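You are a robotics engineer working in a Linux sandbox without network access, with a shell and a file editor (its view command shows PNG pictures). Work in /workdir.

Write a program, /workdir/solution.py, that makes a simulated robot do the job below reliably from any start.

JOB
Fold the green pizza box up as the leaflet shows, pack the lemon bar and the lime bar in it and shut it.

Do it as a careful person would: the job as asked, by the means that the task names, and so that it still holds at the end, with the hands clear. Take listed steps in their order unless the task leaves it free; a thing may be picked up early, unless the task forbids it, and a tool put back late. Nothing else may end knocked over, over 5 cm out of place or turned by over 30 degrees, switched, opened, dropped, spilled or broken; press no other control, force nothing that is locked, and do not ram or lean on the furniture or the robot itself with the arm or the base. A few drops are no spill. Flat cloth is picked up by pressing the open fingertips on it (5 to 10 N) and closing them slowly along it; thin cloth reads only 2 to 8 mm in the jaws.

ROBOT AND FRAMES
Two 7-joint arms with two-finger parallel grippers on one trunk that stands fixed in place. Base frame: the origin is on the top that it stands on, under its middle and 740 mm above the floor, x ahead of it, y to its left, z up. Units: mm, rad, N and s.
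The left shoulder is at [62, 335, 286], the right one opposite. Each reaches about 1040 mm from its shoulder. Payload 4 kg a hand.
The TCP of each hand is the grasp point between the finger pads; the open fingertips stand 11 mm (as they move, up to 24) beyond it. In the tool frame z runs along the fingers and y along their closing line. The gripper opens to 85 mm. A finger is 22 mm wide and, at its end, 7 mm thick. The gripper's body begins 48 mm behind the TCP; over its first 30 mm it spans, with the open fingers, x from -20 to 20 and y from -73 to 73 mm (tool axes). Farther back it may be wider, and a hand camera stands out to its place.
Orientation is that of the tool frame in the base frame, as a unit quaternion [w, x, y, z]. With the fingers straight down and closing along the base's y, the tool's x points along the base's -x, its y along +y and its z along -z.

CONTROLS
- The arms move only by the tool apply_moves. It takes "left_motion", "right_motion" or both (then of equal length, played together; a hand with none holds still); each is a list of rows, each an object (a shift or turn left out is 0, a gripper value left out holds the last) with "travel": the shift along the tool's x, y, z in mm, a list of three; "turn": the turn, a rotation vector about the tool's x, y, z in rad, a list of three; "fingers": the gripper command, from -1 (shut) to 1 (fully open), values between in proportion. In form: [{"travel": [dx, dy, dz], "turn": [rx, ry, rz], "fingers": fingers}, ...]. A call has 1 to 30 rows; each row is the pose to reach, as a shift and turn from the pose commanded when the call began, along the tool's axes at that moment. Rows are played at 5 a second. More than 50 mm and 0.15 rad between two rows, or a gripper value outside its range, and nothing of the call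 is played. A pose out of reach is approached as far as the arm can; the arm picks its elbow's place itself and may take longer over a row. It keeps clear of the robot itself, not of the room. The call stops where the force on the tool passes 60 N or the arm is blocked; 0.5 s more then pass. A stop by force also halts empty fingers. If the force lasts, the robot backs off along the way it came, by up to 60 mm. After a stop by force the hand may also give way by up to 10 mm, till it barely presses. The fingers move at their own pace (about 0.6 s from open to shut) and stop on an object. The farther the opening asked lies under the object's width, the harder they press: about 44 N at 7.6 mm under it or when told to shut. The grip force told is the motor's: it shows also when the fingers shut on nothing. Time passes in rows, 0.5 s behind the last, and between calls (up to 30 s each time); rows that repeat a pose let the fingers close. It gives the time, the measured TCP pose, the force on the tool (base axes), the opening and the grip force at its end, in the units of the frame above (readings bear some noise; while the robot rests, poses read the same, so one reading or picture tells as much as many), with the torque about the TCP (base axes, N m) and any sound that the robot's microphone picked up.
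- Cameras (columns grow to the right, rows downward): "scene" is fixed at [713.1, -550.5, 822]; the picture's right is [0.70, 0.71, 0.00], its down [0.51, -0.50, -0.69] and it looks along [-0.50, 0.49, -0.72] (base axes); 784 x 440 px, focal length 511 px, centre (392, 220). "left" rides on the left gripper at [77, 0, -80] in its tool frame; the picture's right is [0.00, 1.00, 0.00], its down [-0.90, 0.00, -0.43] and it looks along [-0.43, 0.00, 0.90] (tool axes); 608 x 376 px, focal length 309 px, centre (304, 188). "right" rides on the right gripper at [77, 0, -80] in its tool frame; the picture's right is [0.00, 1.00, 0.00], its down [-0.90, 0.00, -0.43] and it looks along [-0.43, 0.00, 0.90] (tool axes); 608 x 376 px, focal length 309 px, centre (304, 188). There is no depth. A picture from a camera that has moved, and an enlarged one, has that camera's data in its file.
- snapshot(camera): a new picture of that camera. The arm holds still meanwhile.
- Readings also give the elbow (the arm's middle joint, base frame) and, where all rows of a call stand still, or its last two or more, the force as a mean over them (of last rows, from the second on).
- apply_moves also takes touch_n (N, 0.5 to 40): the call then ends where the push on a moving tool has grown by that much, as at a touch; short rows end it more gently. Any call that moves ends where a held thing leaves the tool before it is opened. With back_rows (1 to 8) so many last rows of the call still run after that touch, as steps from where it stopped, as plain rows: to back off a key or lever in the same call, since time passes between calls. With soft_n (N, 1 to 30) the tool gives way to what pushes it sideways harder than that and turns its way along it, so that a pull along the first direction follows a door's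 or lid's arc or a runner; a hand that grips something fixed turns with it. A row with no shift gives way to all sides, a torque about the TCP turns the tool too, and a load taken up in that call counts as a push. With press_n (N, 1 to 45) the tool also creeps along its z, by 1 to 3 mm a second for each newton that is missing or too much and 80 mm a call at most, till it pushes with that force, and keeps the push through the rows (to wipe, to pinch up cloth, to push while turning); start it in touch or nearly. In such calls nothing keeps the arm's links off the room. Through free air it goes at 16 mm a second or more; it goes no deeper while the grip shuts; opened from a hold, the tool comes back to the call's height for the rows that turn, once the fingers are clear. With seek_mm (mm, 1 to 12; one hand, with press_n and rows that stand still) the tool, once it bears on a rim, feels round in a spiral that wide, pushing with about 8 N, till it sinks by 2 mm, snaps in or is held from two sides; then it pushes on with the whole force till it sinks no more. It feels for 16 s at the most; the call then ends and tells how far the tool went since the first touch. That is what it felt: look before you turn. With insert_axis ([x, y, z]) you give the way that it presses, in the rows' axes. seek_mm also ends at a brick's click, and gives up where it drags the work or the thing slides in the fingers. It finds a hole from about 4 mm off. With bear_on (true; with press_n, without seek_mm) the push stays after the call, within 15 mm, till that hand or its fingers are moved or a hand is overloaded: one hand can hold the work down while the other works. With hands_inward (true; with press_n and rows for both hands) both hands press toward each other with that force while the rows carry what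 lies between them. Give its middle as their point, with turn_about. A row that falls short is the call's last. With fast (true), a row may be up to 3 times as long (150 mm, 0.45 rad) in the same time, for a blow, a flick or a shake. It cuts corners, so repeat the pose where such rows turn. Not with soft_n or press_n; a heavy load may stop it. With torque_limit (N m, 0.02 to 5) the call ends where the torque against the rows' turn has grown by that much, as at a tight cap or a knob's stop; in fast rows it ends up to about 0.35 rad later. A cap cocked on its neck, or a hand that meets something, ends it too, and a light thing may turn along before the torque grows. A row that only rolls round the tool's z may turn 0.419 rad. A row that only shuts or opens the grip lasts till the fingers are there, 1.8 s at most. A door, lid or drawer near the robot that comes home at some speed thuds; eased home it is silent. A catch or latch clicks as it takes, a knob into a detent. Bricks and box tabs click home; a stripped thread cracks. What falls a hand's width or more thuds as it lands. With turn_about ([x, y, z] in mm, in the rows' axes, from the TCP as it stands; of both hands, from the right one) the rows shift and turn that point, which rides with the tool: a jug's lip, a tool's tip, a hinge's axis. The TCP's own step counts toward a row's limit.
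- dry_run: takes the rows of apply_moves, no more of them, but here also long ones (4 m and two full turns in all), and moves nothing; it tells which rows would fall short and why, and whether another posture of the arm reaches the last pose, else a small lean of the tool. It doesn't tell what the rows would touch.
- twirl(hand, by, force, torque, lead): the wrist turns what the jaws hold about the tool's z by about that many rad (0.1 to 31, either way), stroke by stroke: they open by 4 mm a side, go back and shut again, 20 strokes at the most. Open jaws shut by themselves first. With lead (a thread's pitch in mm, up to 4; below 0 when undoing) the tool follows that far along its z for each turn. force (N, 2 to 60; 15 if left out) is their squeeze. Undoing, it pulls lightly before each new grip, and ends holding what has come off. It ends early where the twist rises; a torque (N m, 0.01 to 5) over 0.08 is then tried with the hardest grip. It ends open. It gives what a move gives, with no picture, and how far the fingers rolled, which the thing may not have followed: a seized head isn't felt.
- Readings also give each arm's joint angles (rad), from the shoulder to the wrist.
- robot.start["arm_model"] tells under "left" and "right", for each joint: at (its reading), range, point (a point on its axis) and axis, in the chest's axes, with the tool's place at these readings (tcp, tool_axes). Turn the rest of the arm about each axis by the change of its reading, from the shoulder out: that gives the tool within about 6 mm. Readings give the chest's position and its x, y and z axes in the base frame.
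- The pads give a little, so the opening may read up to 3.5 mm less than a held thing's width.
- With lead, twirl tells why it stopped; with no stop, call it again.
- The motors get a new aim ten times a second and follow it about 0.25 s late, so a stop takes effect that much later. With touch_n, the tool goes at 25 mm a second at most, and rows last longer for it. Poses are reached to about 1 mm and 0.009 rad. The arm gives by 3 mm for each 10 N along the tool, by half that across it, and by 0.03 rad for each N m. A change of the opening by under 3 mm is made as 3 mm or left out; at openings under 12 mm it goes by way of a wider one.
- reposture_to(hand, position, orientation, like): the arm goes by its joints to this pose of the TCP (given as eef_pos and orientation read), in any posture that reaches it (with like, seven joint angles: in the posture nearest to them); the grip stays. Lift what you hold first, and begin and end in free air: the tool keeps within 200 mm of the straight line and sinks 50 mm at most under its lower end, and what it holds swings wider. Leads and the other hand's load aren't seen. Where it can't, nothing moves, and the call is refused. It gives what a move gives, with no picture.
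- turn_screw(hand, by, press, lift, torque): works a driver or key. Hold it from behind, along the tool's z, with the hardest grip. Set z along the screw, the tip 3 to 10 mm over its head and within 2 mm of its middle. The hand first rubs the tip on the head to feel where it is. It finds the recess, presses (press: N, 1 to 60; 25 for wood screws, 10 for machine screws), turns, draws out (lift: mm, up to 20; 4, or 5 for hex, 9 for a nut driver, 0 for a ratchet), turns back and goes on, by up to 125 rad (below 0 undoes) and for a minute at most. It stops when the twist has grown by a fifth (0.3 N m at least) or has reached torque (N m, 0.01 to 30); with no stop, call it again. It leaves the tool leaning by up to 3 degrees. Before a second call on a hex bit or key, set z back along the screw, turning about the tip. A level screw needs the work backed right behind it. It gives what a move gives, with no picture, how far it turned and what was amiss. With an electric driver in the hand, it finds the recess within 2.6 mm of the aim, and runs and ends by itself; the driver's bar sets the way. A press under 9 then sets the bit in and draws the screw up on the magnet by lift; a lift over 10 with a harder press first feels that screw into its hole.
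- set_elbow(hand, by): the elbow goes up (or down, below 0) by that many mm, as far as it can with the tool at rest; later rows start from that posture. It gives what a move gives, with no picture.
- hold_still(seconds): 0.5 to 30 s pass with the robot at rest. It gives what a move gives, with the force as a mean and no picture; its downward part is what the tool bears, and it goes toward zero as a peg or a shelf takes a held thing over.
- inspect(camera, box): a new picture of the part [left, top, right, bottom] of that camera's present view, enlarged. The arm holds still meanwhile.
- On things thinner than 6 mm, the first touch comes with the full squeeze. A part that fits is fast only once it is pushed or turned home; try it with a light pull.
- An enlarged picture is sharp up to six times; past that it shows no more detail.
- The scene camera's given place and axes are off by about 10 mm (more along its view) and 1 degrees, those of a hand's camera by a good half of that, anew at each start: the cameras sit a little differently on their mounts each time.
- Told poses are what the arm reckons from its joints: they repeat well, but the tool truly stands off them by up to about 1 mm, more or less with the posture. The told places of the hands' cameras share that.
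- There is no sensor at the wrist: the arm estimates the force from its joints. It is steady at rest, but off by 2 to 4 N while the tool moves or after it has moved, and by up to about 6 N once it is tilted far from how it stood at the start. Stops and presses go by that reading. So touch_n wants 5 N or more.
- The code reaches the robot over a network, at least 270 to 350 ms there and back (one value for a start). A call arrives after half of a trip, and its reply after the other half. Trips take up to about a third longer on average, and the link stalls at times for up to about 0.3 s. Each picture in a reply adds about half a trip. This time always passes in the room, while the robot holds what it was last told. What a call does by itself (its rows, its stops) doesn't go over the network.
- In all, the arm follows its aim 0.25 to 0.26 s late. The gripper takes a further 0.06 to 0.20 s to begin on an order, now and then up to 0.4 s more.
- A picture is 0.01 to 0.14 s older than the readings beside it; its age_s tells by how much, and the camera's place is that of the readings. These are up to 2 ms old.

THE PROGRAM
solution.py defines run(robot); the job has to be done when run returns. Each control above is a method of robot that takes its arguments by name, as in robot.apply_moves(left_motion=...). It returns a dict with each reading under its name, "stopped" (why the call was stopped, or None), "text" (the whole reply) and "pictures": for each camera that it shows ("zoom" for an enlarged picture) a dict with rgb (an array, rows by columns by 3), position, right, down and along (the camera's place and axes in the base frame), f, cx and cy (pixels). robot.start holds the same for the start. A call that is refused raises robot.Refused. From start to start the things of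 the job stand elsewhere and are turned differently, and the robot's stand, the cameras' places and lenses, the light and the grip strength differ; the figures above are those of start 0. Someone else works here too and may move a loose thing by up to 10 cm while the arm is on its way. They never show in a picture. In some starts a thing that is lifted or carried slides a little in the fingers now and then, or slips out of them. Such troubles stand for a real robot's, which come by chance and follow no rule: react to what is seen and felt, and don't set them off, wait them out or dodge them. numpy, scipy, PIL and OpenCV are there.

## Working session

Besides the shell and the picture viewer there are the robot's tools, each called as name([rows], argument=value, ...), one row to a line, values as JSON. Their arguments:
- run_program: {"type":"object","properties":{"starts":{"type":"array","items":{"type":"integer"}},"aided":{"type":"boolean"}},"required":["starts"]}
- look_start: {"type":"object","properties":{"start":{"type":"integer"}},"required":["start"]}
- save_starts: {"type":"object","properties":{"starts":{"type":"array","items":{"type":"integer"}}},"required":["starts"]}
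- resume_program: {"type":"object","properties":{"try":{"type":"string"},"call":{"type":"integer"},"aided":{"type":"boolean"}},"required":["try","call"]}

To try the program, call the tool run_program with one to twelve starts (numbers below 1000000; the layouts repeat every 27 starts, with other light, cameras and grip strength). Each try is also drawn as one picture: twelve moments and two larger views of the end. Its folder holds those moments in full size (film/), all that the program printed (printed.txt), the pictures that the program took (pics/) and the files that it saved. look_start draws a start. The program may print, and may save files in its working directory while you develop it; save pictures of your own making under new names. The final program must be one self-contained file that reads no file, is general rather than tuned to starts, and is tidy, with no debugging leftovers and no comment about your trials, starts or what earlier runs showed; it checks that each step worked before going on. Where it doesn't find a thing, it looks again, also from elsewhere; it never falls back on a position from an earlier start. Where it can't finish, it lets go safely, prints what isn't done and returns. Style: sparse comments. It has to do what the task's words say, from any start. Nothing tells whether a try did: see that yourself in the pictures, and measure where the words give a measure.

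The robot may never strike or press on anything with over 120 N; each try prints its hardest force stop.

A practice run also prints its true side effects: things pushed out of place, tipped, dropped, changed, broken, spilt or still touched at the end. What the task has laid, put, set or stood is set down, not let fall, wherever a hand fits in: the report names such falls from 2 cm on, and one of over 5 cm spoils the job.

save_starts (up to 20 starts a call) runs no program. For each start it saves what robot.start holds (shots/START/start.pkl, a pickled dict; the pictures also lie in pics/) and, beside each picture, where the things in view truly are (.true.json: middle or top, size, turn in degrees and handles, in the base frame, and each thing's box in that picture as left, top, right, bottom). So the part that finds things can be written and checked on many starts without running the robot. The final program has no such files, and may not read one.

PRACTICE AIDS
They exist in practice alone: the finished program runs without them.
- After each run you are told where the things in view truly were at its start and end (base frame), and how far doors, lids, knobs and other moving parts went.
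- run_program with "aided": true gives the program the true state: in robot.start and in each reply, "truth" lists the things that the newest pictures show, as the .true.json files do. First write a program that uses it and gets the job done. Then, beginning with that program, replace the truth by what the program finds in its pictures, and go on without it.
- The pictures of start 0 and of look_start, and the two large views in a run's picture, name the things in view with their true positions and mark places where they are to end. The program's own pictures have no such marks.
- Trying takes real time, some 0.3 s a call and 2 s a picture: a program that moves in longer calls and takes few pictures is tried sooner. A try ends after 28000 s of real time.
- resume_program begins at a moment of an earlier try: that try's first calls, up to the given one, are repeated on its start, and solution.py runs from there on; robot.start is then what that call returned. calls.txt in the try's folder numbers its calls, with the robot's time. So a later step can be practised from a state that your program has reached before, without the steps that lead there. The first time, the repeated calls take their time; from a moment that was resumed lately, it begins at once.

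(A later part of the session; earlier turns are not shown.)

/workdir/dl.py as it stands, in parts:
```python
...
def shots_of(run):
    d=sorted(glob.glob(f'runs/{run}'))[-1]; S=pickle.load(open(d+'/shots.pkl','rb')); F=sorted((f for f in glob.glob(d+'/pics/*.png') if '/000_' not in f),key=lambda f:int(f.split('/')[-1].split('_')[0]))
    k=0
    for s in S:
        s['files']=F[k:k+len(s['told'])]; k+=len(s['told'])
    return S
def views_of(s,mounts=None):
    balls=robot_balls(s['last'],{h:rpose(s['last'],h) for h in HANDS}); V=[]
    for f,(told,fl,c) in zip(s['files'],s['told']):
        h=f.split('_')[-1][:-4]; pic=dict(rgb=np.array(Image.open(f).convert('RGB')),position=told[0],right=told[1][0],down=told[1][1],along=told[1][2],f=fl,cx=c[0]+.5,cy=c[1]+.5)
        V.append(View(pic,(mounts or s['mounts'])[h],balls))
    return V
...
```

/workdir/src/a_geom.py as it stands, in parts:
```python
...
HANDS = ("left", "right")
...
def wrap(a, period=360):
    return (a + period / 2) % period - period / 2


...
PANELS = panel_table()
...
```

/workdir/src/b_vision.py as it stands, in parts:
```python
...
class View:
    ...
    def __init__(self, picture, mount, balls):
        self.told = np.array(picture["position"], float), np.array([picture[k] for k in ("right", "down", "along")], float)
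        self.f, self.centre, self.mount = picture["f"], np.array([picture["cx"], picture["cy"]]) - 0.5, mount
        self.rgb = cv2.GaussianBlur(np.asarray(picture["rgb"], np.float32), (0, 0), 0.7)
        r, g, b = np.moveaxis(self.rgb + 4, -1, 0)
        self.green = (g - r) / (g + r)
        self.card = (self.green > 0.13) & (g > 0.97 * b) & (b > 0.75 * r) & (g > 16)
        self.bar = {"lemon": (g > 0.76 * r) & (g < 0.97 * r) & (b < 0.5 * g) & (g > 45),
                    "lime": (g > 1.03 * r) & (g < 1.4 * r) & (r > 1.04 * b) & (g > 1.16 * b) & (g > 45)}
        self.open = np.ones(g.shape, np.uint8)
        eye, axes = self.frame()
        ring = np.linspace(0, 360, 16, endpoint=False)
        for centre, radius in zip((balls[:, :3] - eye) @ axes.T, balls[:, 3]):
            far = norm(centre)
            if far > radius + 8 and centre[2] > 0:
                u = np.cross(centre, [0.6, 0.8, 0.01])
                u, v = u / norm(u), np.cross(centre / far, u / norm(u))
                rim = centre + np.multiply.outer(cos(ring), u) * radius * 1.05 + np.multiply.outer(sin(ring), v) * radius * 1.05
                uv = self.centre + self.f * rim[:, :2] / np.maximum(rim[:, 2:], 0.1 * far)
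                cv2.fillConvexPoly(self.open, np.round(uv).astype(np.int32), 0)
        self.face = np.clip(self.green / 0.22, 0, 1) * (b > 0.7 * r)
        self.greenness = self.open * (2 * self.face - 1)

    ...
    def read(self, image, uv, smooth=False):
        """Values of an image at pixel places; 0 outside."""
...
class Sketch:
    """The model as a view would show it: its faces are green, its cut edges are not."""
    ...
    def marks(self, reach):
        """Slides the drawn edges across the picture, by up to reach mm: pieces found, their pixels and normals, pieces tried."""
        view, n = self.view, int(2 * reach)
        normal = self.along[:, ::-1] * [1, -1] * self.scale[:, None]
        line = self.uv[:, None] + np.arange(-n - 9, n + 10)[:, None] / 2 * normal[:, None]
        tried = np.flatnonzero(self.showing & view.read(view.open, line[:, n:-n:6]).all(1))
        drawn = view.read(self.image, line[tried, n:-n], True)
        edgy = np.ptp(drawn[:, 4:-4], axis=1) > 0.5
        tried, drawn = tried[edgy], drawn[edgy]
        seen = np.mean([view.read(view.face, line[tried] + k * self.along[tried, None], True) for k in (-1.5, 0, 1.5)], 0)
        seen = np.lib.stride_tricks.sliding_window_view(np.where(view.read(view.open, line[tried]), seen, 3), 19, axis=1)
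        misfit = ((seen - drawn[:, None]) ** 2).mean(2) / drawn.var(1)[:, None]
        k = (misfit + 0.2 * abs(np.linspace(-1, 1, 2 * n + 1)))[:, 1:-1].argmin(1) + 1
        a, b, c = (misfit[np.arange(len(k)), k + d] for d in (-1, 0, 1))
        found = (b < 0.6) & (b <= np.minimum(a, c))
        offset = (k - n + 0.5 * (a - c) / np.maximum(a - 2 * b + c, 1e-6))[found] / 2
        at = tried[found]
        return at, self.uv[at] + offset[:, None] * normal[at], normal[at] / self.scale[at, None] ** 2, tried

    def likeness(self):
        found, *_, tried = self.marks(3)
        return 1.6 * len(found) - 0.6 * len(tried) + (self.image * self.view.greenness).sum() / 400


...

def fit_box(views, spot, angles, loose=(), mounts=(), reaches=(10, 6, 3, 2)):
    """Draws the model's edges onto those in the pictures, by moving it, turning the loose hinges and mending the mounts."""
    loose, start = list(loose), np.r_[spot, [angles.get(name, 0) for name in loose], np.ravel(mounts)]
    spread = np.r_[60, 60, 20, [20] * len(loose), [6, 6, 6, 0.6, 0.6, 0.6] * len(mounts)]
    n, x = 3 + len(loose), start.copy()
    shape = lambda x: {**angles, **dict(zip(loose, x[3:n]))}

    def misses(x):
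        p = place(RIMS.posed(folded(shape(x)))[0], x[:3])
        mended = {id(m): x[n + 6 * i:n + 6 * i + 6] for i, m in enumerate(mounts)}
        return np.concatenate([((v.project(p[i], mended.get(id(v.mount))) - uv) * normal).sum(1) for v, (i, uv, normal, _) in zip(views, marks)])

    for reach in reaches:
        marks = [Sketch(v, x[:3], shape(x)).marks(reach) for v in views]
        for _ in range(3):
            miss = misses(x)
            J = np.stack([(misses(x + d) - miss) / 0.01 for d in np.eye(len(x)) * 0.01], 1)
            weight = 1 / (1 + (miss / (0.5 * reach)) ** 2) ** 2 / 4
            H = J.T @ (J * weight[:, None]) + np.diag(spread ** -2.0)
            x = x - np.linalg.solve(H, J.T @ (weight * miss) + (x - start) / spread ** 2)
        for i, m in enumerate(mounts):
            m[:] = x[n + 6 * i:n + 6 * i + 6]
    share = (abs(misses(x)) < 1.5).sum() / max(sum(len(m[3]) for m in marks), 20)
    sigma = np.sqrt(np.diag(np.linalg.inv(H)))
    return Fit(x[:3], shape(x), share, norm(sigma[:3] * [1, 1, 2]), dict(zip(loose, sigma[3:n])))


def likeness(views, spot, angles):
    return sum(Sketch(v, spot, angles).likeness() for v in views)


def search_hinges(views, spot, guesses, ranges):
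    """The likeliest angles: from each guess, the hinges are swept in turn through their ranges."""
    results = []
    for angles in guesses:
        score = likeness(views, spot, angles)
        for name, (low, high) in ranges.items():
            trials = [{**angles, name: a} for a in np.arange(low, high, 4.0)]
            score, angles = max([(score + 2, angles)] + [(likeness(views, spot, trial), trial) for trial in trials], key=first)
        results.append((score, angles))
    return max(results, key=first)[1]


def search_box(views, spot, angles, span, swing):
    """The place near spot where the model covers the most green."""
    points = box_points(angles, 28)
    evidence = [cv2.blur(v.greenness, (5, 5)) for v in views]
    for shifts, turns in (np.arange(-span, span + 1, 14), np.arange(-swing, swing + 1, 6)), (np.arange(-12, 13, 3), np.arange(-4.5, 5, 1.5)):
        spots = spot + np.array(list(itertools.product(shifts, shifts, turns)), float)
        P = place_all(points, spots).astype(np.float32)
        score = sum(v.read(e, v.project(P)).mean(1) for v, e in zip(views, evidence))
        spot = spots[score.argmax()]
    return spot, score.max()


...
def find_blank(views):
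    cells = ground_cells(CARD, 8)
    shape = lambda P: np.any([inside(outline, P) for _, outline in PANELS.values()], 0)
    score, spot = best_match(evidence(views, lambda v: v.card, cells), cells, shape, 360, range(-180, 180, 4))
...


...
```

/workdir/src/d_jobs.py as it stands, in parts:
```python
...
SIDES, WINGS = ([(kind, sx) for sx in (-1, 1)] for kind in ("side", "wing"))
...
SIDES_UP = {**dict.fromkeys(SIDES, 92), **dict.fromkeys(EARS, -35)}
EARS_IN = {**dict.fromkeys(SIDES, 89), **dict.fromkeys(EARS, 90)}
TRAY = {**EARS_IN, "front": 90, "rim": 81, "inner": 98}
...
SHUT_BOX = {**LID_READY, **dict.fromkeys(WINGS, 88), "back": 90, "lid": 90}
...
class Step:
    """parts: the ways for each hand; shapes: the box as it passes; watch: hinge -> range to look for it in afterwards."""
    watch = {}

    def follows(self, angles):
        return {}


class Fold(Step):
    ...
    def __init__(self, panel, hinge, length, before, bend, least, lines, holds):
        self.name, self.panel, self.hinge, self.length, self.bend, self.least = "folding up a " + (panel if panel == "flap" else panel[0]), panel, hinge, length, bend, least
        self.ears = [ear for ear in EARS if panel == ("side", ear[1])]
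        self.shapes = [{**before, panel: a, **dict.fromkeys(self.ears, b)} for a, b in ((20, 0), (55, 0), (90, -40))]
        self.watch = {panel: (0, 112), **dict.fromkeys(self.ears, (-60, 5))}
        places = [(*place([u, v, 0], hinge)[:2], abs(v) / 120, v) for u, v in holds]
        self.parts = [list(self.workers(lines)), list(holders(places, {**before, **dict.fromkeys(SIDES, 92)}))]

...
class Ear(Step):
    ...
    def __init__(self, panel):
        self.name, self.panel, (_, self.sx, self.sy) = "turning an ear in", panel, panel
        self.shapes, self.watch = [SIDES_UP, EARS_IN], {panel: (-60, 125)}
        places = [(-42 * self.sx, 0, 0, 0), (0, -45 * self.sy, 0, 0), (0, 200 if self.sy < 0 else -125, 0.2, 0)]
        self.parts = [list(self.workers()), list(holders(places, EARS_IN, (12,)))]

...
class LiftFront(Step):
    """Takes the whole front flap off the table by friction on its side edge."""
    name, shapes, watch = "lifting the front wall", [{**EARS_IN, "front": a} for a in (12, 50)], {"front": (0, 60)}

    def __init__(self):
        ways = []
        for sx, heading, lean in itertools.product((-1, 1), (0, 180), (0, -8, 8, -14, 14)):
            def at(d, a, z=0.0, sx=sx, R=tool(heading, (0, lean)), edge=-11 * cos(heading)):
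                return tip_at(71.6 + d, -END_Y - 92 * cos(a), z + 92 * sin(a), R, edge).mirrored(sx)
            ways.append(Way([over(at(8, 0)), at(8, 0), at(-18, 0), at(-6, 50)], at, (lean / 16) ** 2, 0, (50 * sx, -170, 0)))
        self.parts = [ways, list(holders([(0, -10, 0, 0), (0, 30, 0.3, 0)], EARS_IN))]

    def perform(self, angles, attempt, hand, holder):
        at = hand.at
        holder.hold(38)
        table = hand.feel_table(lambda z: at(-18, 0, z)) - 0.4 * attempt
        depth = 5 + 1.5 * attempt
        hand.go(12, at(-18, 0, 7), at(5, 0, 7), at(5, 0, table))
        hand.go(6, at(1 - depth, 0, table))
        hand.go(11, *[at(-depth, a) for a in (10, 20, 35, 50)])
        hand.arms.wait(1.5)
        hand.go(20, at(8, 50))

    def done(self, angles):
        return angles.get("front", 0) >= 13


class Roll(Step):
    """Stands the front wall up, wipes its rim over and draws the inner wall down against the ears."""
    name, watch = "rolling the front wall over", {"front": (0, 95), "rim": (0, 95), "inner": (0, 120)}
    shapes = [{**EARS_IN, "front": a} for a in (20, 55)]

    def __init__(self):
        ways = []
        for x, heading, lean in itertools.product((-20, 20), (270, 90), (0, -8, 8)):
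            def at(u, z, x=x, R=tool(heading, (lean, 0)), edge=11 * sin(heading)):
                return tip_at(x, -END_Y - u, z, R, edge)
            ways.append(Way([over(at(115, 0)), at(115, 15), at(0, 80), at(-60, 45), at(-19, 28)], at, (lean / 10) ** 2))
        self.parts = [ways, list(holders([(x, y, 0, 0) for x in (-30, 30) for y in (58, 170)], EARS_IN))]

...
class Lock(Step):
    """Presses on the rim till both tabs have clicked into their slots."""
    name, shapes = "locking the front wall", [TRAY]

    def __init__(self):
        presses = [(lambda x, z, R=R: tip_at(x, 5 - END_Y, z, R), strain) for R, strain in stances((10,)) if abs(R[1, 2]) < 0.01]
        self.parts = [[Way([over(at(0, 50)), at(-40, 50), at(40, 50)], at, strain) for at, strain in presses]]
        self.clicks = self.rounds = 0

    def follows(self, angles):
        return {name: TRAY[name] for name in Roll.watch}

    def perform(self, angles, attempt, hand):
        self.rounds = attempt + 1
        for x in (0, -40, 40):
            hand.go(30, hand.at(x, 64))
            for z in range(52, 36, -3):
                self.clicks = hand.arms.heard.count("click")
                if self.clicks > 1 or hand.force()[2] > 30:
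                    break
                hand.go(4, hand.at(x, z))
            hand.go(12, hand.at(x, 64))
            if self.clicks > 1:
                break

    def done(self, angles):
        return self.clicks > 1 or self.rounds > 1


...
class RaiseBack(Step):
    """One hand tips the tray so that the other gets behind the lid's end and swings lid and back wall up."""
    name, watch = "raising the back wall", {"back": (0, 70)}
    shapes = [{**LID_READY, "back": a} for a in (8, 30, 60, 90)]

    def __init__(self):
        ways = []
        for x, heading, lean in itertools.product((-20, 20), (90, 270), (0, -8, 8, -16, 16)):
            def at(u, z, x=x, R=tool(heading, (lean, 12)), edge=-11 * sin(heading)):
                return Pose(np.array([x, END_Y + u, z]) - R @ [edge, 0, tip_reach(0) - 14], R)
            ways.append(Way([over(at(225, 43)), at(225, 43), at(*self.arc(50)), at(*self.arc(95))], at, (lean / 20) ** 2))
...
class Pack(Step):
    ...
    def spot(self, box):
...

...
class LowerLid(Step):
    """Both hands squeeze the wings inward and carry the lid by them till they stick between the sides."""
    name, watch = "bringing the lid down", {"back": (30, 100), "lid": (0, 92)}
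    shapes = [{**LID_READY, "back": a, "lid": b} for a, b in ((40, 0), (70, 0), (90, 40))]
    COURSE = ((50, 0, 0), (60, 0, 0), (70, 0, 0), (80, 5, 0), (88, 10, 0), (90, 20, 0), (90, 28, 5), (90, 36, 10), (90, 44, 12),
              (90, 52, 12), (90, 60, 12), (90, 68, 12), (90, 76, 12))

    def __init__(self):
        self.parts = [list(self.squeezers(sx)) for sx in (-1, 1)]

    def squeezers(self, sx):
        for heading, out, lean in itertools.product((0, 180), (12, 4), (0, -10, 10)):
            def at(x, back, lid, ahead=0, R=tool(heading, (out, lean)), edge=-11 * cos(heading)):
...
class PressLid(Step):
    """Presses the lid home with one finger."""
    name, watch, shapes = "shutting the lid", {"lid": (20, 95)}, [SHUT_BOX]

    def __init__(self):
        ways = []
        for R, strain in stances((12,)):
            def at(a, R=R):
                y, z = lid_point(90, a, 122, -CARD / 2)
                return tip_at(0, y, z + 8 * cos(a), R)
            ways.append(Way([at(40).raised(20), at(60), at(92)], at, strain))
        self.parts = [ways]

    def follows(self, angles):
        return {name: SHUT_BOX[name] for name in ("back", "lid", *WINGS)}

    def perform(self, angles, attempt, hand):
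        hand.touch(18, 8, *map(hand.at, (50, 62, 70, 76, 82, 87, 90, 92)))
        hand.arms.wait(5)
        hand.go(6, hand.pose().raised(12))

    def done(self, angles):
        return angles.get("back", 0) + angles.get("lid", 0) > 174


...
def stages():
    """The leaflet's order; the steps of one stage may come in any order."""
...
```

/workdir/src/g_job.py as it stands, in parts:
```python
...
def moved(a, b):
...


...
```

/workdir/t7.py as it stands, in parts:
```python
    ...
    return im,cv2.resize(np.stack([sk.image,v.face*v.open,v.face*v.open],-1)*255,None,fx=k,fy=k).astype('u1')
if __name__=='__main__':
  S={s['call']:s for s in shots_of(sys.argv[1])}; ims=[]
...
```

View /workdir/v/m.png

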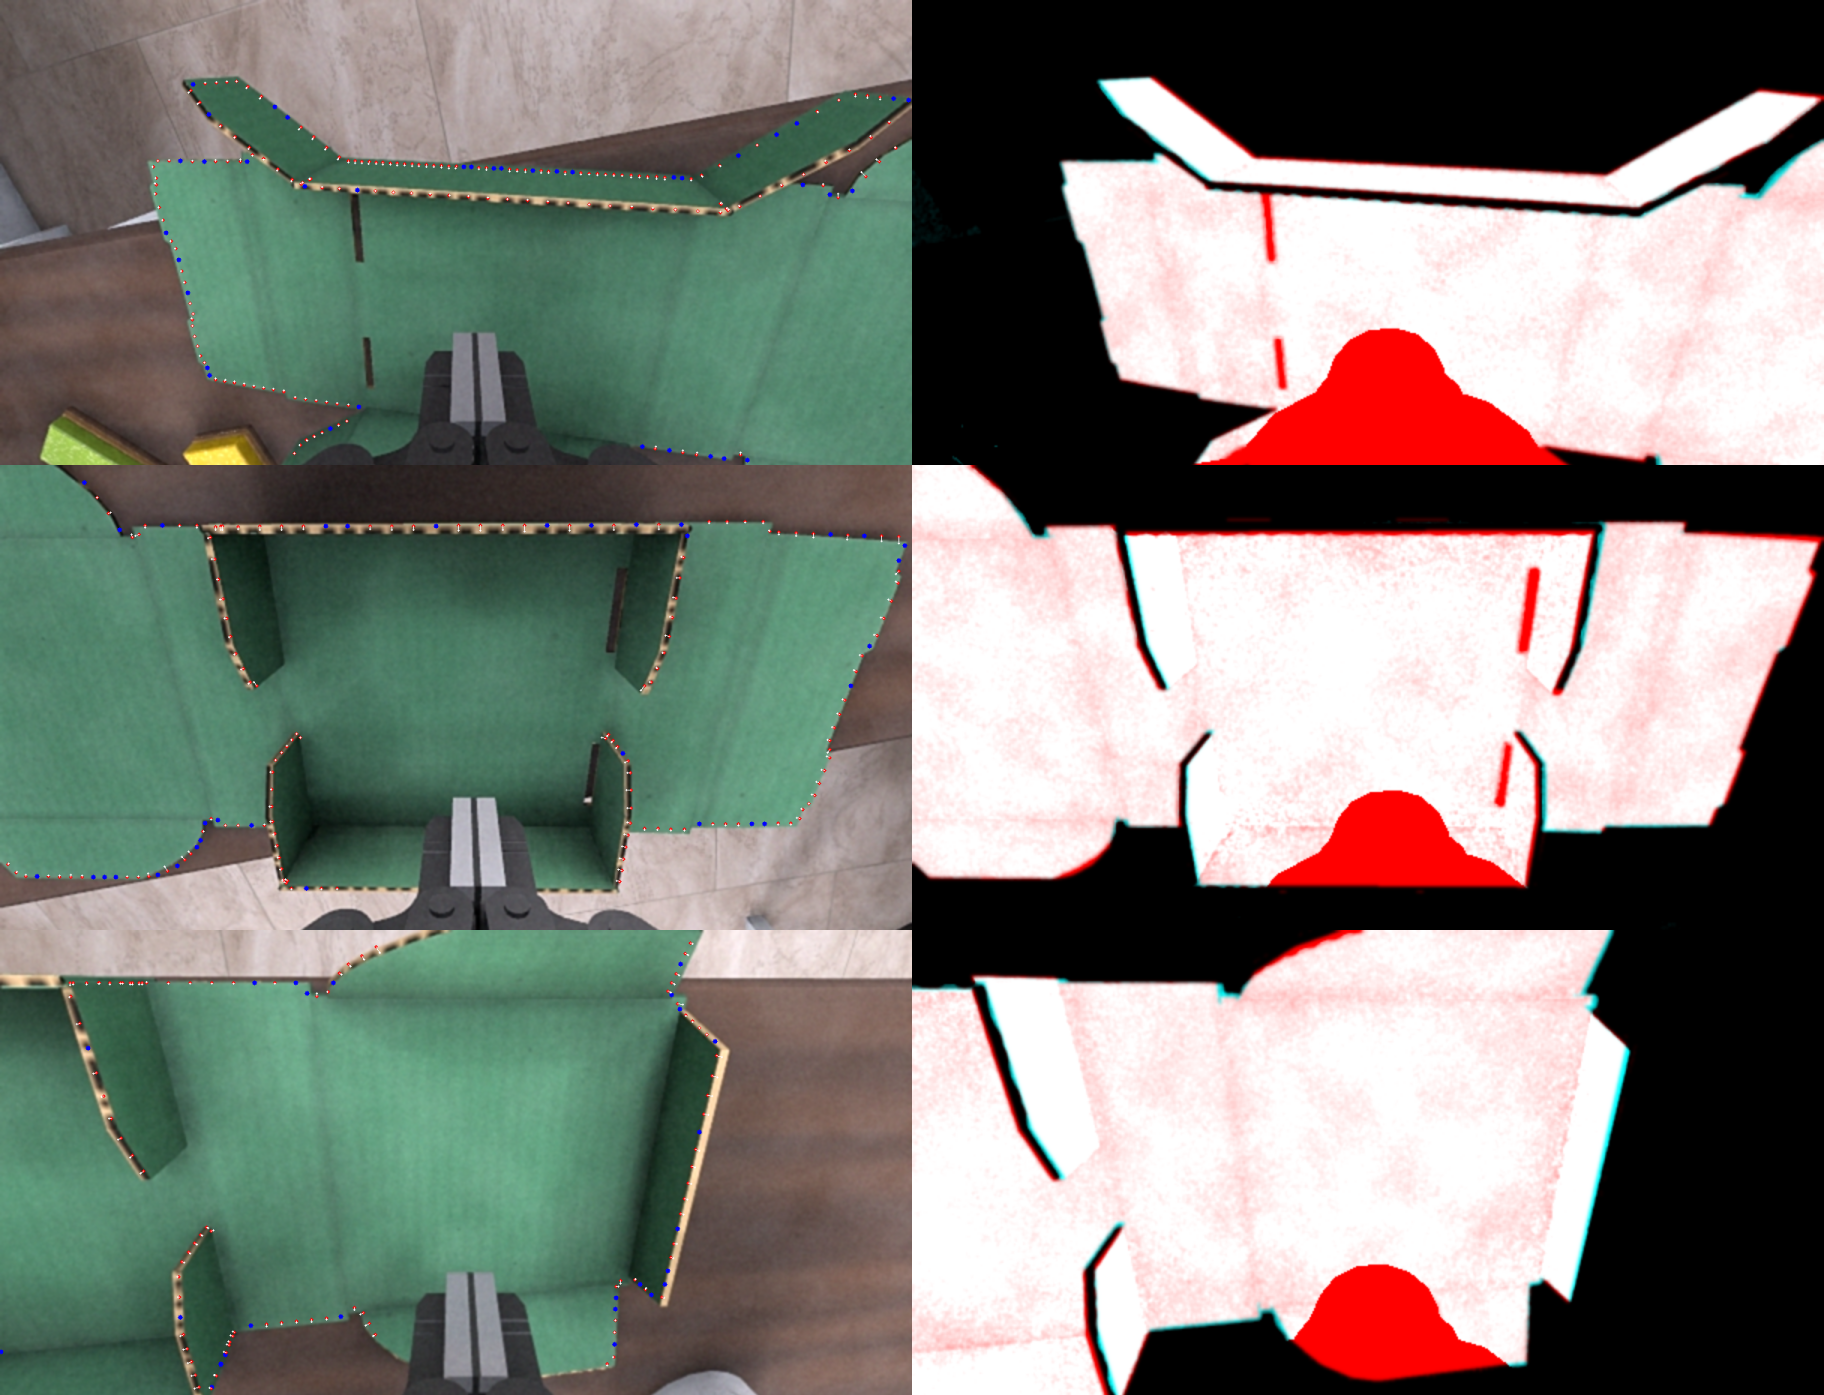

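```bash
cd /workdir; cat > /tmp/ed.py <<'E'
s=open('src/b_vision.py').read()
s=s.replace('''drawn.var(1)[:, None]
        k = (misfit + 0.2 * abs(np.linspace(-1, 1, 2 * n + 1)))[:, 1:-1].argmin(1) + 1
''','''drawn.var(1)[:, None] + 0.1 * np.linspace(-1, 1, 2 * n + 1) ** 2
        k = misfit[:, 1:-1].argmin(1) + 1
''')
s=s.replace("np.clip(self.green / 0.22, 0, 1)","np.clip((self.green - 0.01) / 0.16, 0, 1)")
s=s.replace('''def fit_box(views, spot, angles, loose=(), mounts=(), reaches=(10, 6, 3, 2)):
    """Draws the model's edges onto those in the pictures, by moving it, turning the loose hinges and mending the mounts."""
    loose, start = list(loose), np.r_[spot, [angles.get(name, 0) for name in loose], np.ravel(mounts)]
    spread = np.r_[60, 60, 20, [20] * len(loose), [6, 6, 6, 0.6, 0.6, 0.6] * len(mounts)]
''','''def fit_box(views, spot, angles, watch=(), mounts=(), reaches=(10, 6, 3, 2)):
    """Draws the model's edges onto those in the pictures, by moving it, turning its hinges and mending the mounts."""
    loose = [name for name in PANELS if name in watch or abs(angles.get(name, 0)) > 4]
    start = np.r_[spot, [angles.get(name, 0) for name in loose], np.ravel(mounts)]
    spread = np.r_[60, 60, 20, [20 if name in watch else 2 for name in loose], [6, 6, 6, 0.6, 0.6, 0.6] * len(mounts)]
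''')
a=s.index('def likeness(views'); b=s.index('def search_box(')
s=s[:a]+'''def likeness(views, spot, angles):
    return sum(Sketch(v, spot, angles).likeness() for v in views)


def study(views, spot, guesses, watch):
    """The likeliest fit: from each guess, the watched hinges are swept in turn through their ranges."""
    fits = []
    for angles in guesses:
        place_now = fit_box(views, spot, angles, watch, reaches=(14, 9, 5)).spot
        score = likeness(views, place_now, angles)
        for name, (low, high) in watch.items():
            trials = [{**angles, name: a} for a in np.arange(low, high, 4.0)]
            score, angles = max([(score + 3, angles)] + [(likeness(views, place_now, trial), trial) for trial in trials], key=first)
        fit = fit_box(views, place_now, angles, watch, reaches=(6, 4, 3))
        fits.append((likeness(views, fit.spot, fit.angles) - 3 * len(fits), fit))
    return max(fits, key=first)[1]


'''+s[b:]
open('src/b_vision.py','w').write(s)
s=open('src/d_jobs.py').read()
s=s.replace('''    """parts: the ways for each hand; shapes: the box as it passes; watch: hinge -> range to look for it in afterwards."""
    watch = {}

    def follows(self, angles):
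        return {}
''','''    """parts: the ways for each hand; shapes: the box as it passes; result: the angles that it should leave;
    watch: the hinges to look at afterwards, with their ranges."""
    result, watch = {}, {}
''')
s=s.replace('''        self.watch = {panel: (0, 112), **dict.fromkeys(self.ears, (-60, 5))}
''','''        self.result = {panel: least + 6, **dict.fromkeys(self.ears, -35)}
        self.watch = {panel: (0, 112), **dict.fromkeys(self.ears, (-60, 5))}
''')
s=s.replace("self.shapes, self.watch = [SIDES_UP, EARS_IN], {panel: (-60, 125)}","self.shapes, self.result, self.watch = [SIDES_UP, EARS_IN], {panel: 90, (\"side\", self.sx): 89}, {panel: (-60, 125)}")
s=s.replace('''    name, shapes, watch = "lifting the front wall", [{**EARS_IN, "front": a} for a in (12, 50)], {"front": (0, 60)}
''','''    name, result, watch = "lifting the front wall", {"front": 20}, {"front": (0, 60)}
    shapes = [{**EARS_IN, "front": a} for a in (12, 50)]
''')
s=s.replace('''    shapes = [{**EARS_IN, "front": a} for a in (20, 55)]
''','''    result, shapes = {"front": 90, "rim": 75, "inner": 104}, [{**EARS_IN, "front": a} for a in (20, 55)]
''')
s=s.replace('''    def follows(self, angles):
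        return {"front": 90, "rim": 74, "inner": 105}

''','')
s=s.replace('''    name, shapes = "locking the front wall", [TRAY]''','''    name, result, shapes = "locking the front wall", {name: TRAY[name] for name in Roll.watch}, [TRAY]''')
s=s.replace('''    def follows(self, angles):
        return {name: TRAY[name] for name in Roll.watch}

''','')
s=s.replace('''name, watch = "raising the back wall", {"back": (0, 70)}''','''name, result, watch = "raising the back wall", {"back": 40}, {"back": (0, 70)}''')
s=s.replace('''    def follows(self, angles):
        return {"back": 88, "lid": 58, **dict.fromkeys(WINGS, 88)}

''','')
s=s.replace('''{"back": (30, 100), "lid": (0, 92)}
''','''{"back": (30, 100), "lid": (0, 92)}
    result = {"back": 88, "lid": 60, **dict.fromkeys(WINGS, 88)}
''')
s=s.replace('''    def follows(self, angles):
        return {name: SHUT_BOX[name] for name in ("back", "lid", *WINGS)}

''','')
s=s.replace('''{"lid": (20, 95)}, [SHUT_BOX]
''','''{"lid": (20, 95)}, [SHUT_BOX]
    result = {name: SHUT_BOX[name] for name in ("back", "lid", *WINGS)}
''')
open('src/d_jobs.py','w').write(s)
E
python3 /tmp/ed.py; grep -n follows src/*.py
cat > t6.py <<'E'
exec(open('dl.py').read())
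def short(k): return k if isinstance(k, str) else k[0][0] + ''.join('-+'[v > 0] for v in k[1:])
def label(st): return type(st).__name__ + (' ' + short(st.panel) if hasattr(st, 'panel') else '')
STEPS={label(st):st for g in stages() for st in g}
def fmt(a,keys): return ' '.join(f'{a.get(k,0):.0f}' for k in keys)
def calibrate(S,n=4):
    M={h:np.zeros(6) for h in HANDS}; V=[v for s in S[:n] for v in views_of(s,M)]
    f=fit_box(V,find_blank(V),{},mounts=list(M.values()),reaches=(10,6,3,2,2)); return M,f
if __name__=='__main__':
  ALL='-a' in sys.argv
  for run in [a for a in sys.argv[1:] if a[0]!='-']:
    S=shots_of(run); M,f=calibrate(S); spot=np.r_[f.spot[:2],wrap(f.spot[2]-90)+90]; angles={}; prev=S[3]['truth']['spot']; E=[]
    print(run,'survey err',spot-prev,'share %.2f'%f.share,M['left'],M['right'])
    for s in S[4:]:
        st=STEPS.get(s['step'],Step()); V=views_of(s,M); T=s['truth']; t=time.time()
        if moved(s['spot'],prev)>1: spot=s['spot']
        prev=T['spot']
        f=study(V,spot,[{**angles,**st.result},angles][:1+bool(st.result)],st.watch); spot,angles=f.spot,f.angles; e=f.spot-T['spot']; E.append([*e,f.share,f.doubt])
        off=' '.join(f'{short(k)}:{angles.get(k,0):.0f}/{v:.0f}' for k,v in T['angles'].items() if abs(angles.get(k,0)-v)>4)
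        if ALL or moved(f.spot,T['spot'])>2.5 or f.share<.6 or off and s['step']: print(f"{s['call']:4d}{s['step'] or '':10s} err{np.round(e,1)} sh{f.share:.2f} d{f.doubt:.1f} [{fmt(f.angles,st.watch)}]/[{fmt(T['angles'],st.watch)}] ±[{fmt(f.blur,st.watch)}] {off} {time.time()-t:.1f}s".replace('. ',' ').replace('  ',' '))
        if moved(f.spot,T['spot'])>8: spot=T['spot']
    E=np.array(E); print('mean',np.median(E,0),'sd',np.percentile(abs(E-np.median(E,0)),68,0))
E
python3 t6.py 067_start38 -a | head -c 7000
```

```text
067_start38 survey err [0.75 0.38 0.24] share 0.89 [-4.15  0.04  2.8   0.17 -0.2   0.01] [-3.15  2.61 -7.03  0.2   0.73  0.07]
 21      err[0.5 0.1 0.3] sh0.48 d0.4 []/[] ±[] 0.2s
 33Fold s-  err[-0.6 3.4 0.1] sh0.50 d0.5 [91 -40 -33]/[92 -36 -37] ±[1 1 1] e--:-40/-36 2.4s
 36      err[-0.1 0.6 0 ] sh0.73 d0.5 []/[] ±[] e--:-40/-36 0.2s
 43      err[0.1 0.9 0.6] sh0.73 d0.5 []/[] ±[] e--:-40/-36 0.2s
 46      err[-0  0.9 0.6] sh0.75 d0.4 []/[] ±[] 0.2s
 58Fold s+  err[0.4 1.4 0.1] sh0.87 d0.4 [92 -37 -34]/[91 -35 -35] ±[0 1 1] 2.3s
 61      err[1 1.1 0.1] sh0.78 d0.5 []/[] ±[] 0.3s
 72Ear e+-  err[1 0.8 0.1] sh0.85 d0.4 [88]/[89] ±[1] 2.0s
 76      err[0 2.3 0.3] sh0.73 d0.4 []/[] ±[] 0.3s
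 87Ear e--  err[-0.1 1.2 0.1] sh0.76 d0.4 [91]/[91] ±[1] 1.8s
 92      err[0.2 0.3 0.1] sh0.80 d0.4 []/[] ±[] 0.3s
 103Ear e++  err[-0.6 0.7 0.2] sh0.81 d0.4 [88]/[89] ±[1] 2.0s
 106      err[-1.2 0.7 0.2] sh0.76 d0.5 []/[] ±[] 0.3s
 117Ear e-+  err[-1  0.7 0.4] sh0.81 d0.4 [89]/[90] ±[1] 1.9s
 121      err[1.8 1.3 0.1] sh0.82 d0.5 []/[] ±[] 0.3s
 133      err[1.7 1.1 0.1] sh0.73 d0.5 []/[] ±[] 0.3s
 137      err[1 0.5 0.1] sh0.90 d0.4 []/[] ±[] 0.3s
 148LiftFront err[ 0.3 -0.5 -0.1] sh0.90 d0.4 [3]/[2] ±[0] 0.9s
 151      err[ 0 -0.9 -0.2] sh0.88 d0.4 []/[] ±[] 0.3s
 162LiftFront err[0.2 0.1 0.2] sh0.90 d0.4 [22]/[20] ±[0] 1.0s
 165      err[-0.4 0.1 0.2] sh0.92 d0.4 []/[] ±[] 0.3s
 176Roll    err[-0.2 0.2 0.2] sh0.91 d0.6 [90 38 76]/[90 73 106] ±[1 5 18] inner:76/106 rim:38/73 2.9s
 180      err[ 1.4 0.3 -0.1] sh0.85 d0.5 []/[] ±[] inner:76/106 rim:38/73 0.3s
 186Lock    err[0.7 0.4 0.1] sh0.89 d0.5 []/[] ±[] inner:77/99 rim:38/80 0.6s
 189      err[0.2 0.9 0.2] sh0.84 d0.4 []/[] ±[] inner:77/99 rim:38/80 0.3s
 196      err[0.4 0.9 0.1] sh0.93 d0.6 []/[] ±[] inner:77/99 rim:38/80 0.3s
 199      err[-0.7 0.7 0.2] sh0.73 d0.5 []/[] ±[] inner:77/99 rim:38/80 0.3s
 212Fold w-  err[-0.9 0.5 0.1] sh0.76 d0.6 [60]/[61] ±[1] inner:77/99 rim:38/80 1.3s
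 216      err[-0.9 -0.6 0 ] sh0.66 d0.5 []/[] ±[] inner:77/99 rim:38/80 0.3s
 229Fold w+  err[-1.7 -1.6 -0.2] sh0.68 d0.5 [56]/[57] ±[1] inner:77/99 rim:38/80 1.5s
 233      err[ 0  0.1 -0.3] sh0.79 d0.7 []/[] ±[] inner:77/99 rim:38/80 0.3s
 245Fold flap err[-0  0.3 -0.2] sh0.82 d0.7 [100]/[101] ±[1] inner:77/99 rim:38/80 1.4s
 248      err[-0.3 -0.4 -0.2] sh0.82 d0.5 []/[] ±[] inner:77/99 rim:38/80 0.3s
 261RaiseBack err[ 0 -1.5 0.4] sh0.94 d0.9 [38]/[90] ±[2] inner:77/99 back:38/90 rim:38/80 1.1s
 266      err[ 2 -1.6 0.4] sh0.83 d0.7 []/[] ±[] inner:77/99 rim:38/80 0.3s
 274      err[ 1.7 -1.6 0.4] sh0.88 d0.6 []/[] ±[] inner:77/99 rim:38/80 0.3s
 277      err[ 0.9 -0.8 0.4] sh0.94 d0.7 []/[] ±[] inner:77/99 rim:38/80 0.3s
 288      err[ 0.1 -0.6 0.6] sh0.90 d0.7 []/[] ±[] inner:77/99 rim:38/80 0.4s
 291      err[ 1.2 -1.4 0.6] sh0.76 d0.8 []/[] ±[] inner:77/99 rim:38/80 0.3s
 302      err[ 0.8 -0.9 0.5] sh0.77 d0.6 []/[] ±[] inner:77/99 rim:38/80 0.3s
 306      err[-1.5 -0.6 0.4] sh0.79 d0.5 []/[] ±[] inner:78/99 rim:40/80 0.4s
 309      err[-1.1 0.1 0.6] sh0.75 d0.5 []/[] ±[] inner:78/99 rim:41/80 0.4s
 318LowerLid  err[-1 -0.5 -0.3] sh0.79 d0.5 [88 59]/[39 56] ±[0 2] inner:78/99 back:88/39 rim:41/80 2.0s
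 321      err[-1.8 2.2 -0.2] sh0.90 d0.4 []/[] ±[] inner:78/99 rim:41/80 0.4s
 329LowerLid  err[-1.2 -0.9 -0.3] sh0.93 d0.5 [89 70]/[89 75] ±[0 1] inner:78/99 rim:41/80 lid:70/75 1.9s
 332      err[-1.2 0.5 -0 ] sh0.82 d0.7 []/[] ±[] inner:78/99 rim:41/80 0.4s
 338PressLid  err[-0.8 0.7 -0.1] sh0.82 d0.7 [94]/[92] ±[1] inner:78/99 rim:41/80 1.2s
mean [0.03 0.33 0.13 0.82 0.51] sd [1.01 0.96 0.3  0.09 0.11]
```

```bash
cd /workdir; (python3 t6.py 067_start0 067_start4 067_start41 > o1.txt & python3 t6.py 067_start15 067_start21 > o2.txt; wait); cat o1.txt o2.txt | cut -c1-150 | head -c 9000
```

```text
067_start0 survey err [ 1.22 -0.35 -0.1 ] share 0.93 [ 1.91  0.91  6.69  0.31 -0.26 -0.39] [ 1.57 -0.87 -6.96 -1.09  0.21  0.39]
 45      err[-0.6 -3.2 0.4] sh0.67 d0.4 []/[] ±[] 0.2s
 57Fold s+  err[-0.6 -2.8 0.2] sh0.68 d0.4 [93 -30 -36]/[91 -34 -34] ±[1 1 1] e+-:-30/-34 2.5s
 60      err[-0.3 -3.9 0.1] sh0.65 d0.4 []/[] ±[] 0.3s
 71Ear e--  err[-0.4 -3.5 -0 ] sh0.61 d0.4 [91]/[90] ±[1] e-+:-33/-38 2.0s
 104      err[-0.4 -1.1 0.5] sh0.58 d0.5 []/[] ±[] 0.3s
 130LiftFront err[-0.1 -1  0.7] sh0.71 d0.4 [23]/[20] ±[0] 1.0s
 133      err[-0.7 -3.2 0 ] sh0.77 d0.7 []/[] ±[] 0.2s
 140      err[-0.8 -3.2 -0 ] sh0.74 d0.7 []/[] ±[] 0.3s
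 143      err[-1.5 -2.5 0.1] sh0.67 d0.6 []/[] ±[] 0.3s
 154      err[-1.2 -2 -0.2] sh0.74 d0.6 []/[] ±[] 0.3s
 170Roll    err[-0 -0.6 0.7] sh0.77 d0.6 [89 39 62]/[90 77 102] ±[1 4 6] rim:39/77 inner:62/102 2.6s
 180Lock    err[ 0.6 -0.3 0.5] sh0.71 d0.5 []/[] ±[] rim:39/81 inner:62/98 0.7s
 183      err[ 0 -1.3 0.6] sh0.70 d0.4 []/[] ±[] front:95/90 rim:40/81 inner:62/98 0.3s
 197Fold w+  err[-0.2 -0.9 0.3] sh0.72 d0.4 [51]/[56] ±[1] front:96/90 rim:40/81 inner:62/98 w+:51/56 1.5s
 200      err[-1.3 -1.5 0.3] sh0.73 d0.5 []/[] ±[] front:96/90 rim:40/81 inner:62/98 0.3s
 213Fold w-  err[-1.2 -2.9 -0 ] sh0.80 d0.6 [60]/[60] ±[1] front:96/90 rim:40/81 inner:62/98 1.4s
 229Fold flap err[ 0.3 0.3 -0.2] sh0.84 d0.8 [102]/[102] ±[1] front:96/90 rim:40/81 inner:62/98 1.4s
 233      err[ 1.9 -0.2 -0.5] sh0.46 d0.6 []/[] ±[] front:96/90 rim:40/81 inner:62/98 0.3s
 246RaiseBack err[ 2.2 -0.3 -0.2] sh0.29 d1.1 [39]/[89] ±[3] back:39/89 front:96/90 rim:40/80 inner:62/99 1.0s
 250      err[-1.6 -1.2 -0.4] sh0.65 d0.6 []/[] ±[] front:96/90 rim:40/80 inner:62/99 0.3s
 262      err[-1.7 -1.5 -0.4] sh0.65 d0.6 []/[] ±[] front:96/90 rim:40/80 inner:62/99 0.3s
 265      err[-1.5 -1.4 -0.4] sh0.65 d0.6 []/[] ±[] front:96/90 rim:41/80 inner:63/99 0.3s
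 272      err[-1.5 -1.3 -0.4] sh0.64 d0.7 []/[] ±[] front:96/90 rim:41/80 inner:63/99 0.3s
 275      err[-1.9 -1.4 -0.3] sh0.64 d0.6 []/[] ±[] front:96/90 rim:41/80 inner:63/99 0.3s
 283      err[-1.9 -1.4 -0.4] sh0.64 d0.7 []/[] ±[] front:96/90 rim:41/80 inner:63/99 0.3s
 286      err[-1.9 -1.6 -0.5] sh0.65 d0.6 []/[] ±[] front:96/90 rim:40/80 inner:62/99 0.3s
 293      err[-1.9 -1.4 -0.5] sh0.63 d0.7 []/[] ±[] front:95/90 rim:40/80 inner:62/99 0.4s
 296      err[-2.1 -1.6 -0.5] sh0.63 d0.7 []/[] ±[] front:96/90 rim:40/80 inner:62/99 0.4s
 303      err[-2.1 -1.5 -0.5] sh0.63 d0.7 []/[] ±[] front:96/90 rim:40/80 inner:62/99 0.4s
 306      err[-2 -1.5 -0.5] sh0.63 d0.7 []/[] ±[] front:95/90 rim:40/80 inner:62/99 0.3s
 313      err[-1.8 -1.6 -0.5] sh0.64 d0.7 []/[] ±[] front:95/90 rim:40/80 inner:62/99 0.3s
mean [-0.34 -1.2  -0.    0.69  0.57] sd [1.21 1.45 0.45 0.08 0.14]
067_start4 survey err [ 0.49  0.8  -0.26] share 0.90 [-5.04  0.34 -0.85 -0.01 -0.02 -0.06] [-3.66  1.45 -0.62  0.11  0.15 -0.33]
 19      err[ 2  0.7 -0.5] sh0.71 d0.4 []/[] ±[] 0.2s
 32Fold s-  err[ 2.2 1.1 -0.6] sh0.69 d0.4 [94 -36 -39]/[92 -38 -38] ±[1 1 1] 2.4s
 36      err[ 1.3 -0.2 -0.3] sh0.57 d0.5 []/[] ±[] 0.2s
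 43      err[1.4 0.3 0.2] sh0.50 d0.6 []/[] ±[] 0.2s
 47      err[1 0.7 0.1] sh0.54 d0.4 []/[] ±[] 0.3s
 60Fold s+  err[0.7 0.4 0.2] sh0.62 d0.4 [96 -31 -34]/[91 -33 -33] ±[1 1 1] s+:96/91 2.4s
 118Ear e++  err[2.1 0.6 0.4] sh0.77 d0.4 [89]/[89] ±[1] 1.9s
 123      err[ 1.9 -0.8 0.1] sh0.59 d0.7 []/[] ±[] 0.2s
 165Roll    err[ 0.9 0.6 -0.4] sh0.90 d0.8 [89 41 75]/[90 72 107] ±[1 4 13] inner:75/107 rim:41/72 3.0s
 176Lock    err[-0.3 -1.2 -0.4] sh0.83 d0.6 []/[] ±[] inner:75/99 rim:41/80 0.6s
 203Fold w-  err[-0.4 -0.2 0.1] sh0.76 d0.6 [60]/[59] ±[1] inner:75/99 rim:41/80 1.4s
 208      err[ 5.1 -0.5 -1 ] sh0.66 d0.5 []/[] ±[] inner:75/99 rim:41/80 0.3s
 221Fold w+  err[ 5.1 0 -1 ] sh0.74 d0.5 [60]/[59] ±[1] inner:75/99 rim:41/80 1.7s
 237Fold flap err[ 0.1 0.9 -0.2] sh0.85 d0.6 [98]/[102] ±[1] inner:75/99 rim:41/80 1.6s
 240      err[ 2.9 0.7 -0.8] sh0.89 d1.0 []/[] ±[] inner:75/99 rim:41/80 0.3s
 253RaiseBack err[2.1 0.1 0 ] sh0.79 d0.8 [40]/[90] ±[2] back:40/90 inner:75/100 rim:41/79 1.4s
 257      err[ 1.8 -1.9 0.4] sh0.77 d0.6 []/[] ±[] inner:75/100 rim:41/79 0.4s
 268      err[ 2 -1.7 0.3] sh0.78 d0.6 []/[] ±[] inner:75/100 rim:41/79 0.4s
 289      err[ 1.9 -1.8 0.3] sh0.78 d0.6 []/[] ±[] inner:75/100 rim:42/79 0.4s
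 305      err[1.6 1.3 0.6] sh0.62 d0.6 []/[] ±[] inner:75/100 rim:42/79 0.4s
 314LowerLid  err[-0.3 -0.2 0 ] sh0.63 d0.6 [89 86]/[39 66] ±[1 1] lid:86/66 back:89/39 inner:75/100 rim:42/79 s+:94/90 2.2s
 317      err[ 0.1 2.1 -0.1] sh0.48 d0.5 []/[] ±[] lid:86/66 inner:75/100 rim:42/79 s+:95/90 0.4s
 325LowerLid  err[-0.2 -0.3 0 ] sh0.79 d0.5 [90 88]/[90 75] ±[0 1] lid:88/75 inner:75/100 rim:42/79 s+:95/90 2.4s
 328      err[-0.2 2.8 -0.2] sh0.47 d0.8 []/[] ±[] lid:89/75 inner:75/100 rim:42/79 s+:95/90 0.4s
 334PressLid  err[ 1.1 2 -0.2] sh0.73 d0.7 [89]/[92] ±[1] inner:75/100 rim:42/79 1.5s
mean [0.89 0.06 0.02 0.74 0.54] sd [1.   0.91 0.36 0.11 0.15]
067_start41 survey err [ 0.35  0.89 -0.37] share 0.82 [-0.12  2.73 -8.63  0.01  0.41 -0.4 ] [ 1.42 -0.57  7.76 -0.44  0.3  -0.15]
 74Fold s+  err[-0.2 -1.8 -0.8] sh0.87 d0.3 [91 -34 -35]/[91 -36 -35] ±[1 1 1] 3.0s
 77      err[ 0.7 -1.3 -0.7] sh0.90 d0.3 []/[] ±[] 0.3s
 88Ear e--  err[ 0.9 -0.9 -0.7] sh0.89 d0.3 [91]/[90] ±[1] 2.3s
 107      err[ 0.1 -1.4 -0.8] sh0.88 d0.4 []/[] ±[] 0.3s
 118Ear e+-  err[-0.2 -2.1 -0.7] sh0.88 d0.4 [89]/[89] ±[1] 2.3s
 165Roll    err[-0.1 0.7 -0.3] sh0.88 d0.7 [91 36 87]/[90 72 107] ±[1 5 15] inner:87/107 rim:36/72 3.0s
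 175Lock    err[ 0.2 0.1 -0.4] sh0.92 d0.4 []/[] ±[] inner:87/99 rim:36/80 0.7s
 191Fold w-  err[ 1.3 -1.6 -0.2] sh0.81 d0.6 [59]/[59] ±[1] inner:87/99 rim:36/80 1.5s
 195      err[ 1.8 -1 -0.6] sh0.92 d0.5 []/[] ±[] inner:87/99 rim:36/80 0.3s
 207Fold w+  err[ 2 -0.9 -0.8] sh0.91 d0.5 [62]/[61] ±[1] inner:87/99 rim:36/80 1.5s
 210      err[ 1.2 -1.6 -0.5] sh0.91 d0.6 []/[] ±[] inner:87/99 rim:36/80 0.4s
 222Fold flap err[ 0 -0.7 -0.4] sh0.90 d0.6 [100]/[102] ±[1] inner:87/99 rim:36/80 1.5s
 238RaiseBack err[ 0.7 -0.5 0.1] sh0.94 d0.7 [39]/[90] ±[0] back:39/90 inner:87/99 rim:36/80 1.2s
 241      err[ 51.7 -33.5 -31.9] sh0.00 d93.8 []/[] ±[] inner:87/99 rim:36/80 0.3s
 298      err[ 2.2 -0.6 -0.1] sh0.80 d0.5 []/[] ±[] inner:88/100 rim:36/79 0.4s
 307LowerLid  err[ 0.3 -1.3 -1.2] sh0.87 d0.7 [85 63]/[35 60] ±[1 1] back:85/35 inner:88/100 rim:36/79 2.2s
 318LowerLid  err[ 1.3 -2.1 -0.3] sh0.76 d0.7 [91 73]/[84 75] ±[1 1] back:91/84 inner:88/100 rim:36/79 2.0s
 327PressLid  err[ 0.4 0 -0.2] sh0.93 d0.6 [88]/[91] ±[1] inner:88/100 rim:37/79 1.4s
mean [ 0.31 -0.29 -0.37  0.88  0.52] sd [0.63 1.05 0.31 0.05 0.16]
067_start15 survey err [-0.49 -1.49 -0.36] share 0.93 [  1.23  -7.59 -10.24  -0.71  -0.39  -0.23] [ 0.11 -2.81 -2.93  0.3  -0.25  0.09]
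 20      err[-1.4 -2.1 -0.1] sh0.73 d0.4 []/[] ±[] 0.2s
 24      err[ 0.3 -2.4 -0.4] sh0.64 d0.4 []/[] ±[] 0.2s
 37Fold s-  err[ 1.1 -2.3 0 ] sh0.74 d0.4 [92 -37 -35]/[91 -36 -36] ±[1 1 1] 2.4s
 41      err[ 2.5 -0.1 -0.1] sh0.84 d0.5 []/[] ±[] 0.2s
 52      err[ 2.4 0.3 -0.1] sh0.84 d0.5 []/[] ±[] 0.2s
 54      err[ 2.4 0.3 -0.1] sh0.85 d0.5 []/[] ±[] 0.2s
 56      err[ 2.4 0.4 -0.1] sh0.85 d0.5 []/[] ±[] 0.2s
 58      err[ 2.4 0.4 -0.1] sh0.84 d0.5 []/[] ±[] 0.2s
 60      err[ 2.3 0.4 -0.1] sh0.85 d0.5 []/[] ±[] 0.2s
 62      err[ 2.4 0.4 -0.2] sh0.84 d0.5 []/[] ±[] 0.2s
 64      err[ 2.4 0.4 -0.2] sh0.85 d0.5 []/[] ±[] 0.2s
 66      err[ 2.4 0.4 -0.1] sh0.85 d0.5 []/[] ±[] 0.2s
mean [ 2.37  0.34 -0.14  0.84  0.47] sd [0.09 0.23 0.03 0.01 0.01]
067_start21 survey err [-0.54  0.68 -0.27] share 0.90 [-0.06  0.94  4.94  0.34 -0.44  0.48] [-0.69  6.29 -2.56  0.48 -0.12  0.29]
 87      err[-2.5 2.4 -0.5] sh0.64 d0.4 []/[] ±[] 0.3s
 98Ear e++  err[-2.9 1.9 -0.4] sh0.72 d0.4 [86]/[90] ±[1] 1.8s
 103      err[-0.4 1.5 -0.5] sh0.75 d0.4 []/[] ±[] e++:86/90 0.3s
 114Ear e--  err[-0.1 1.7 -0.6] sh0.77 d0.4 [91]/[91] ±[1] e++:85/90 1.8s
 147      err[-0.4 0.9 0.3] sh0.58 d0.7 []/[] ±[] 0.3s
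 158Roll    err[-0.8 0.6 0.2] sh0.66 d0.4 [88 52 39]/[90 78 101] ±[2 11 13] rim:52/78 inner:39/101 2.7s
 161      err[-1.9 -0.9 0.3] sh0.69 d0.5 []/[] ±[] s-:87/91 rim:52/78 inner:39/101 0.3s
 168Lock    err[-2.2 -0.8 0.3] sh0.68 d0.5 []/[] ±[] s-:87/91 rim:52/80 inner:39/99 0.5s
 172      err[-2.5 1.1 0.7] sh0.76 d0.6 []/[] ±[] s+:94/90 rim:52/80 inner:39/99 0.3s
 185Fold w-  err[-1.7 1.7 0.7] sh0.80 d0.6 [61]/[61] ±[1] s+:95/90 rim:52/80 inner:39/99 1.5s
 203Fold w+  err[-0.4 1.1 0.3] sh0.80 d0.5 [57]/[57] ±[1] w-:57/61 rim:52/80 inner:39/99 1.5s
 207      err[-1.5 0.4 0.6] sh0.79 d0.6 []/[] ±[] rim:52/80 inner:39/99 0.3s
 219Fold flap err[-2.3 0.3 0.6] sh0.82 d0.7 [102]/[102] ±[1] w-:56/61 rim:52/80 inner:39/99 1.4s
 222      err[-1.4 -0.8 0.6] sh0.92 d0.4 []/[] ±[] w-:56/61 rim:52/80 inner:39/99 0.3s
 235RaiseBack err[-2 -1.3 0.2] sh0.92 d0.8 [39]/[90] ±[0] w-:56
```

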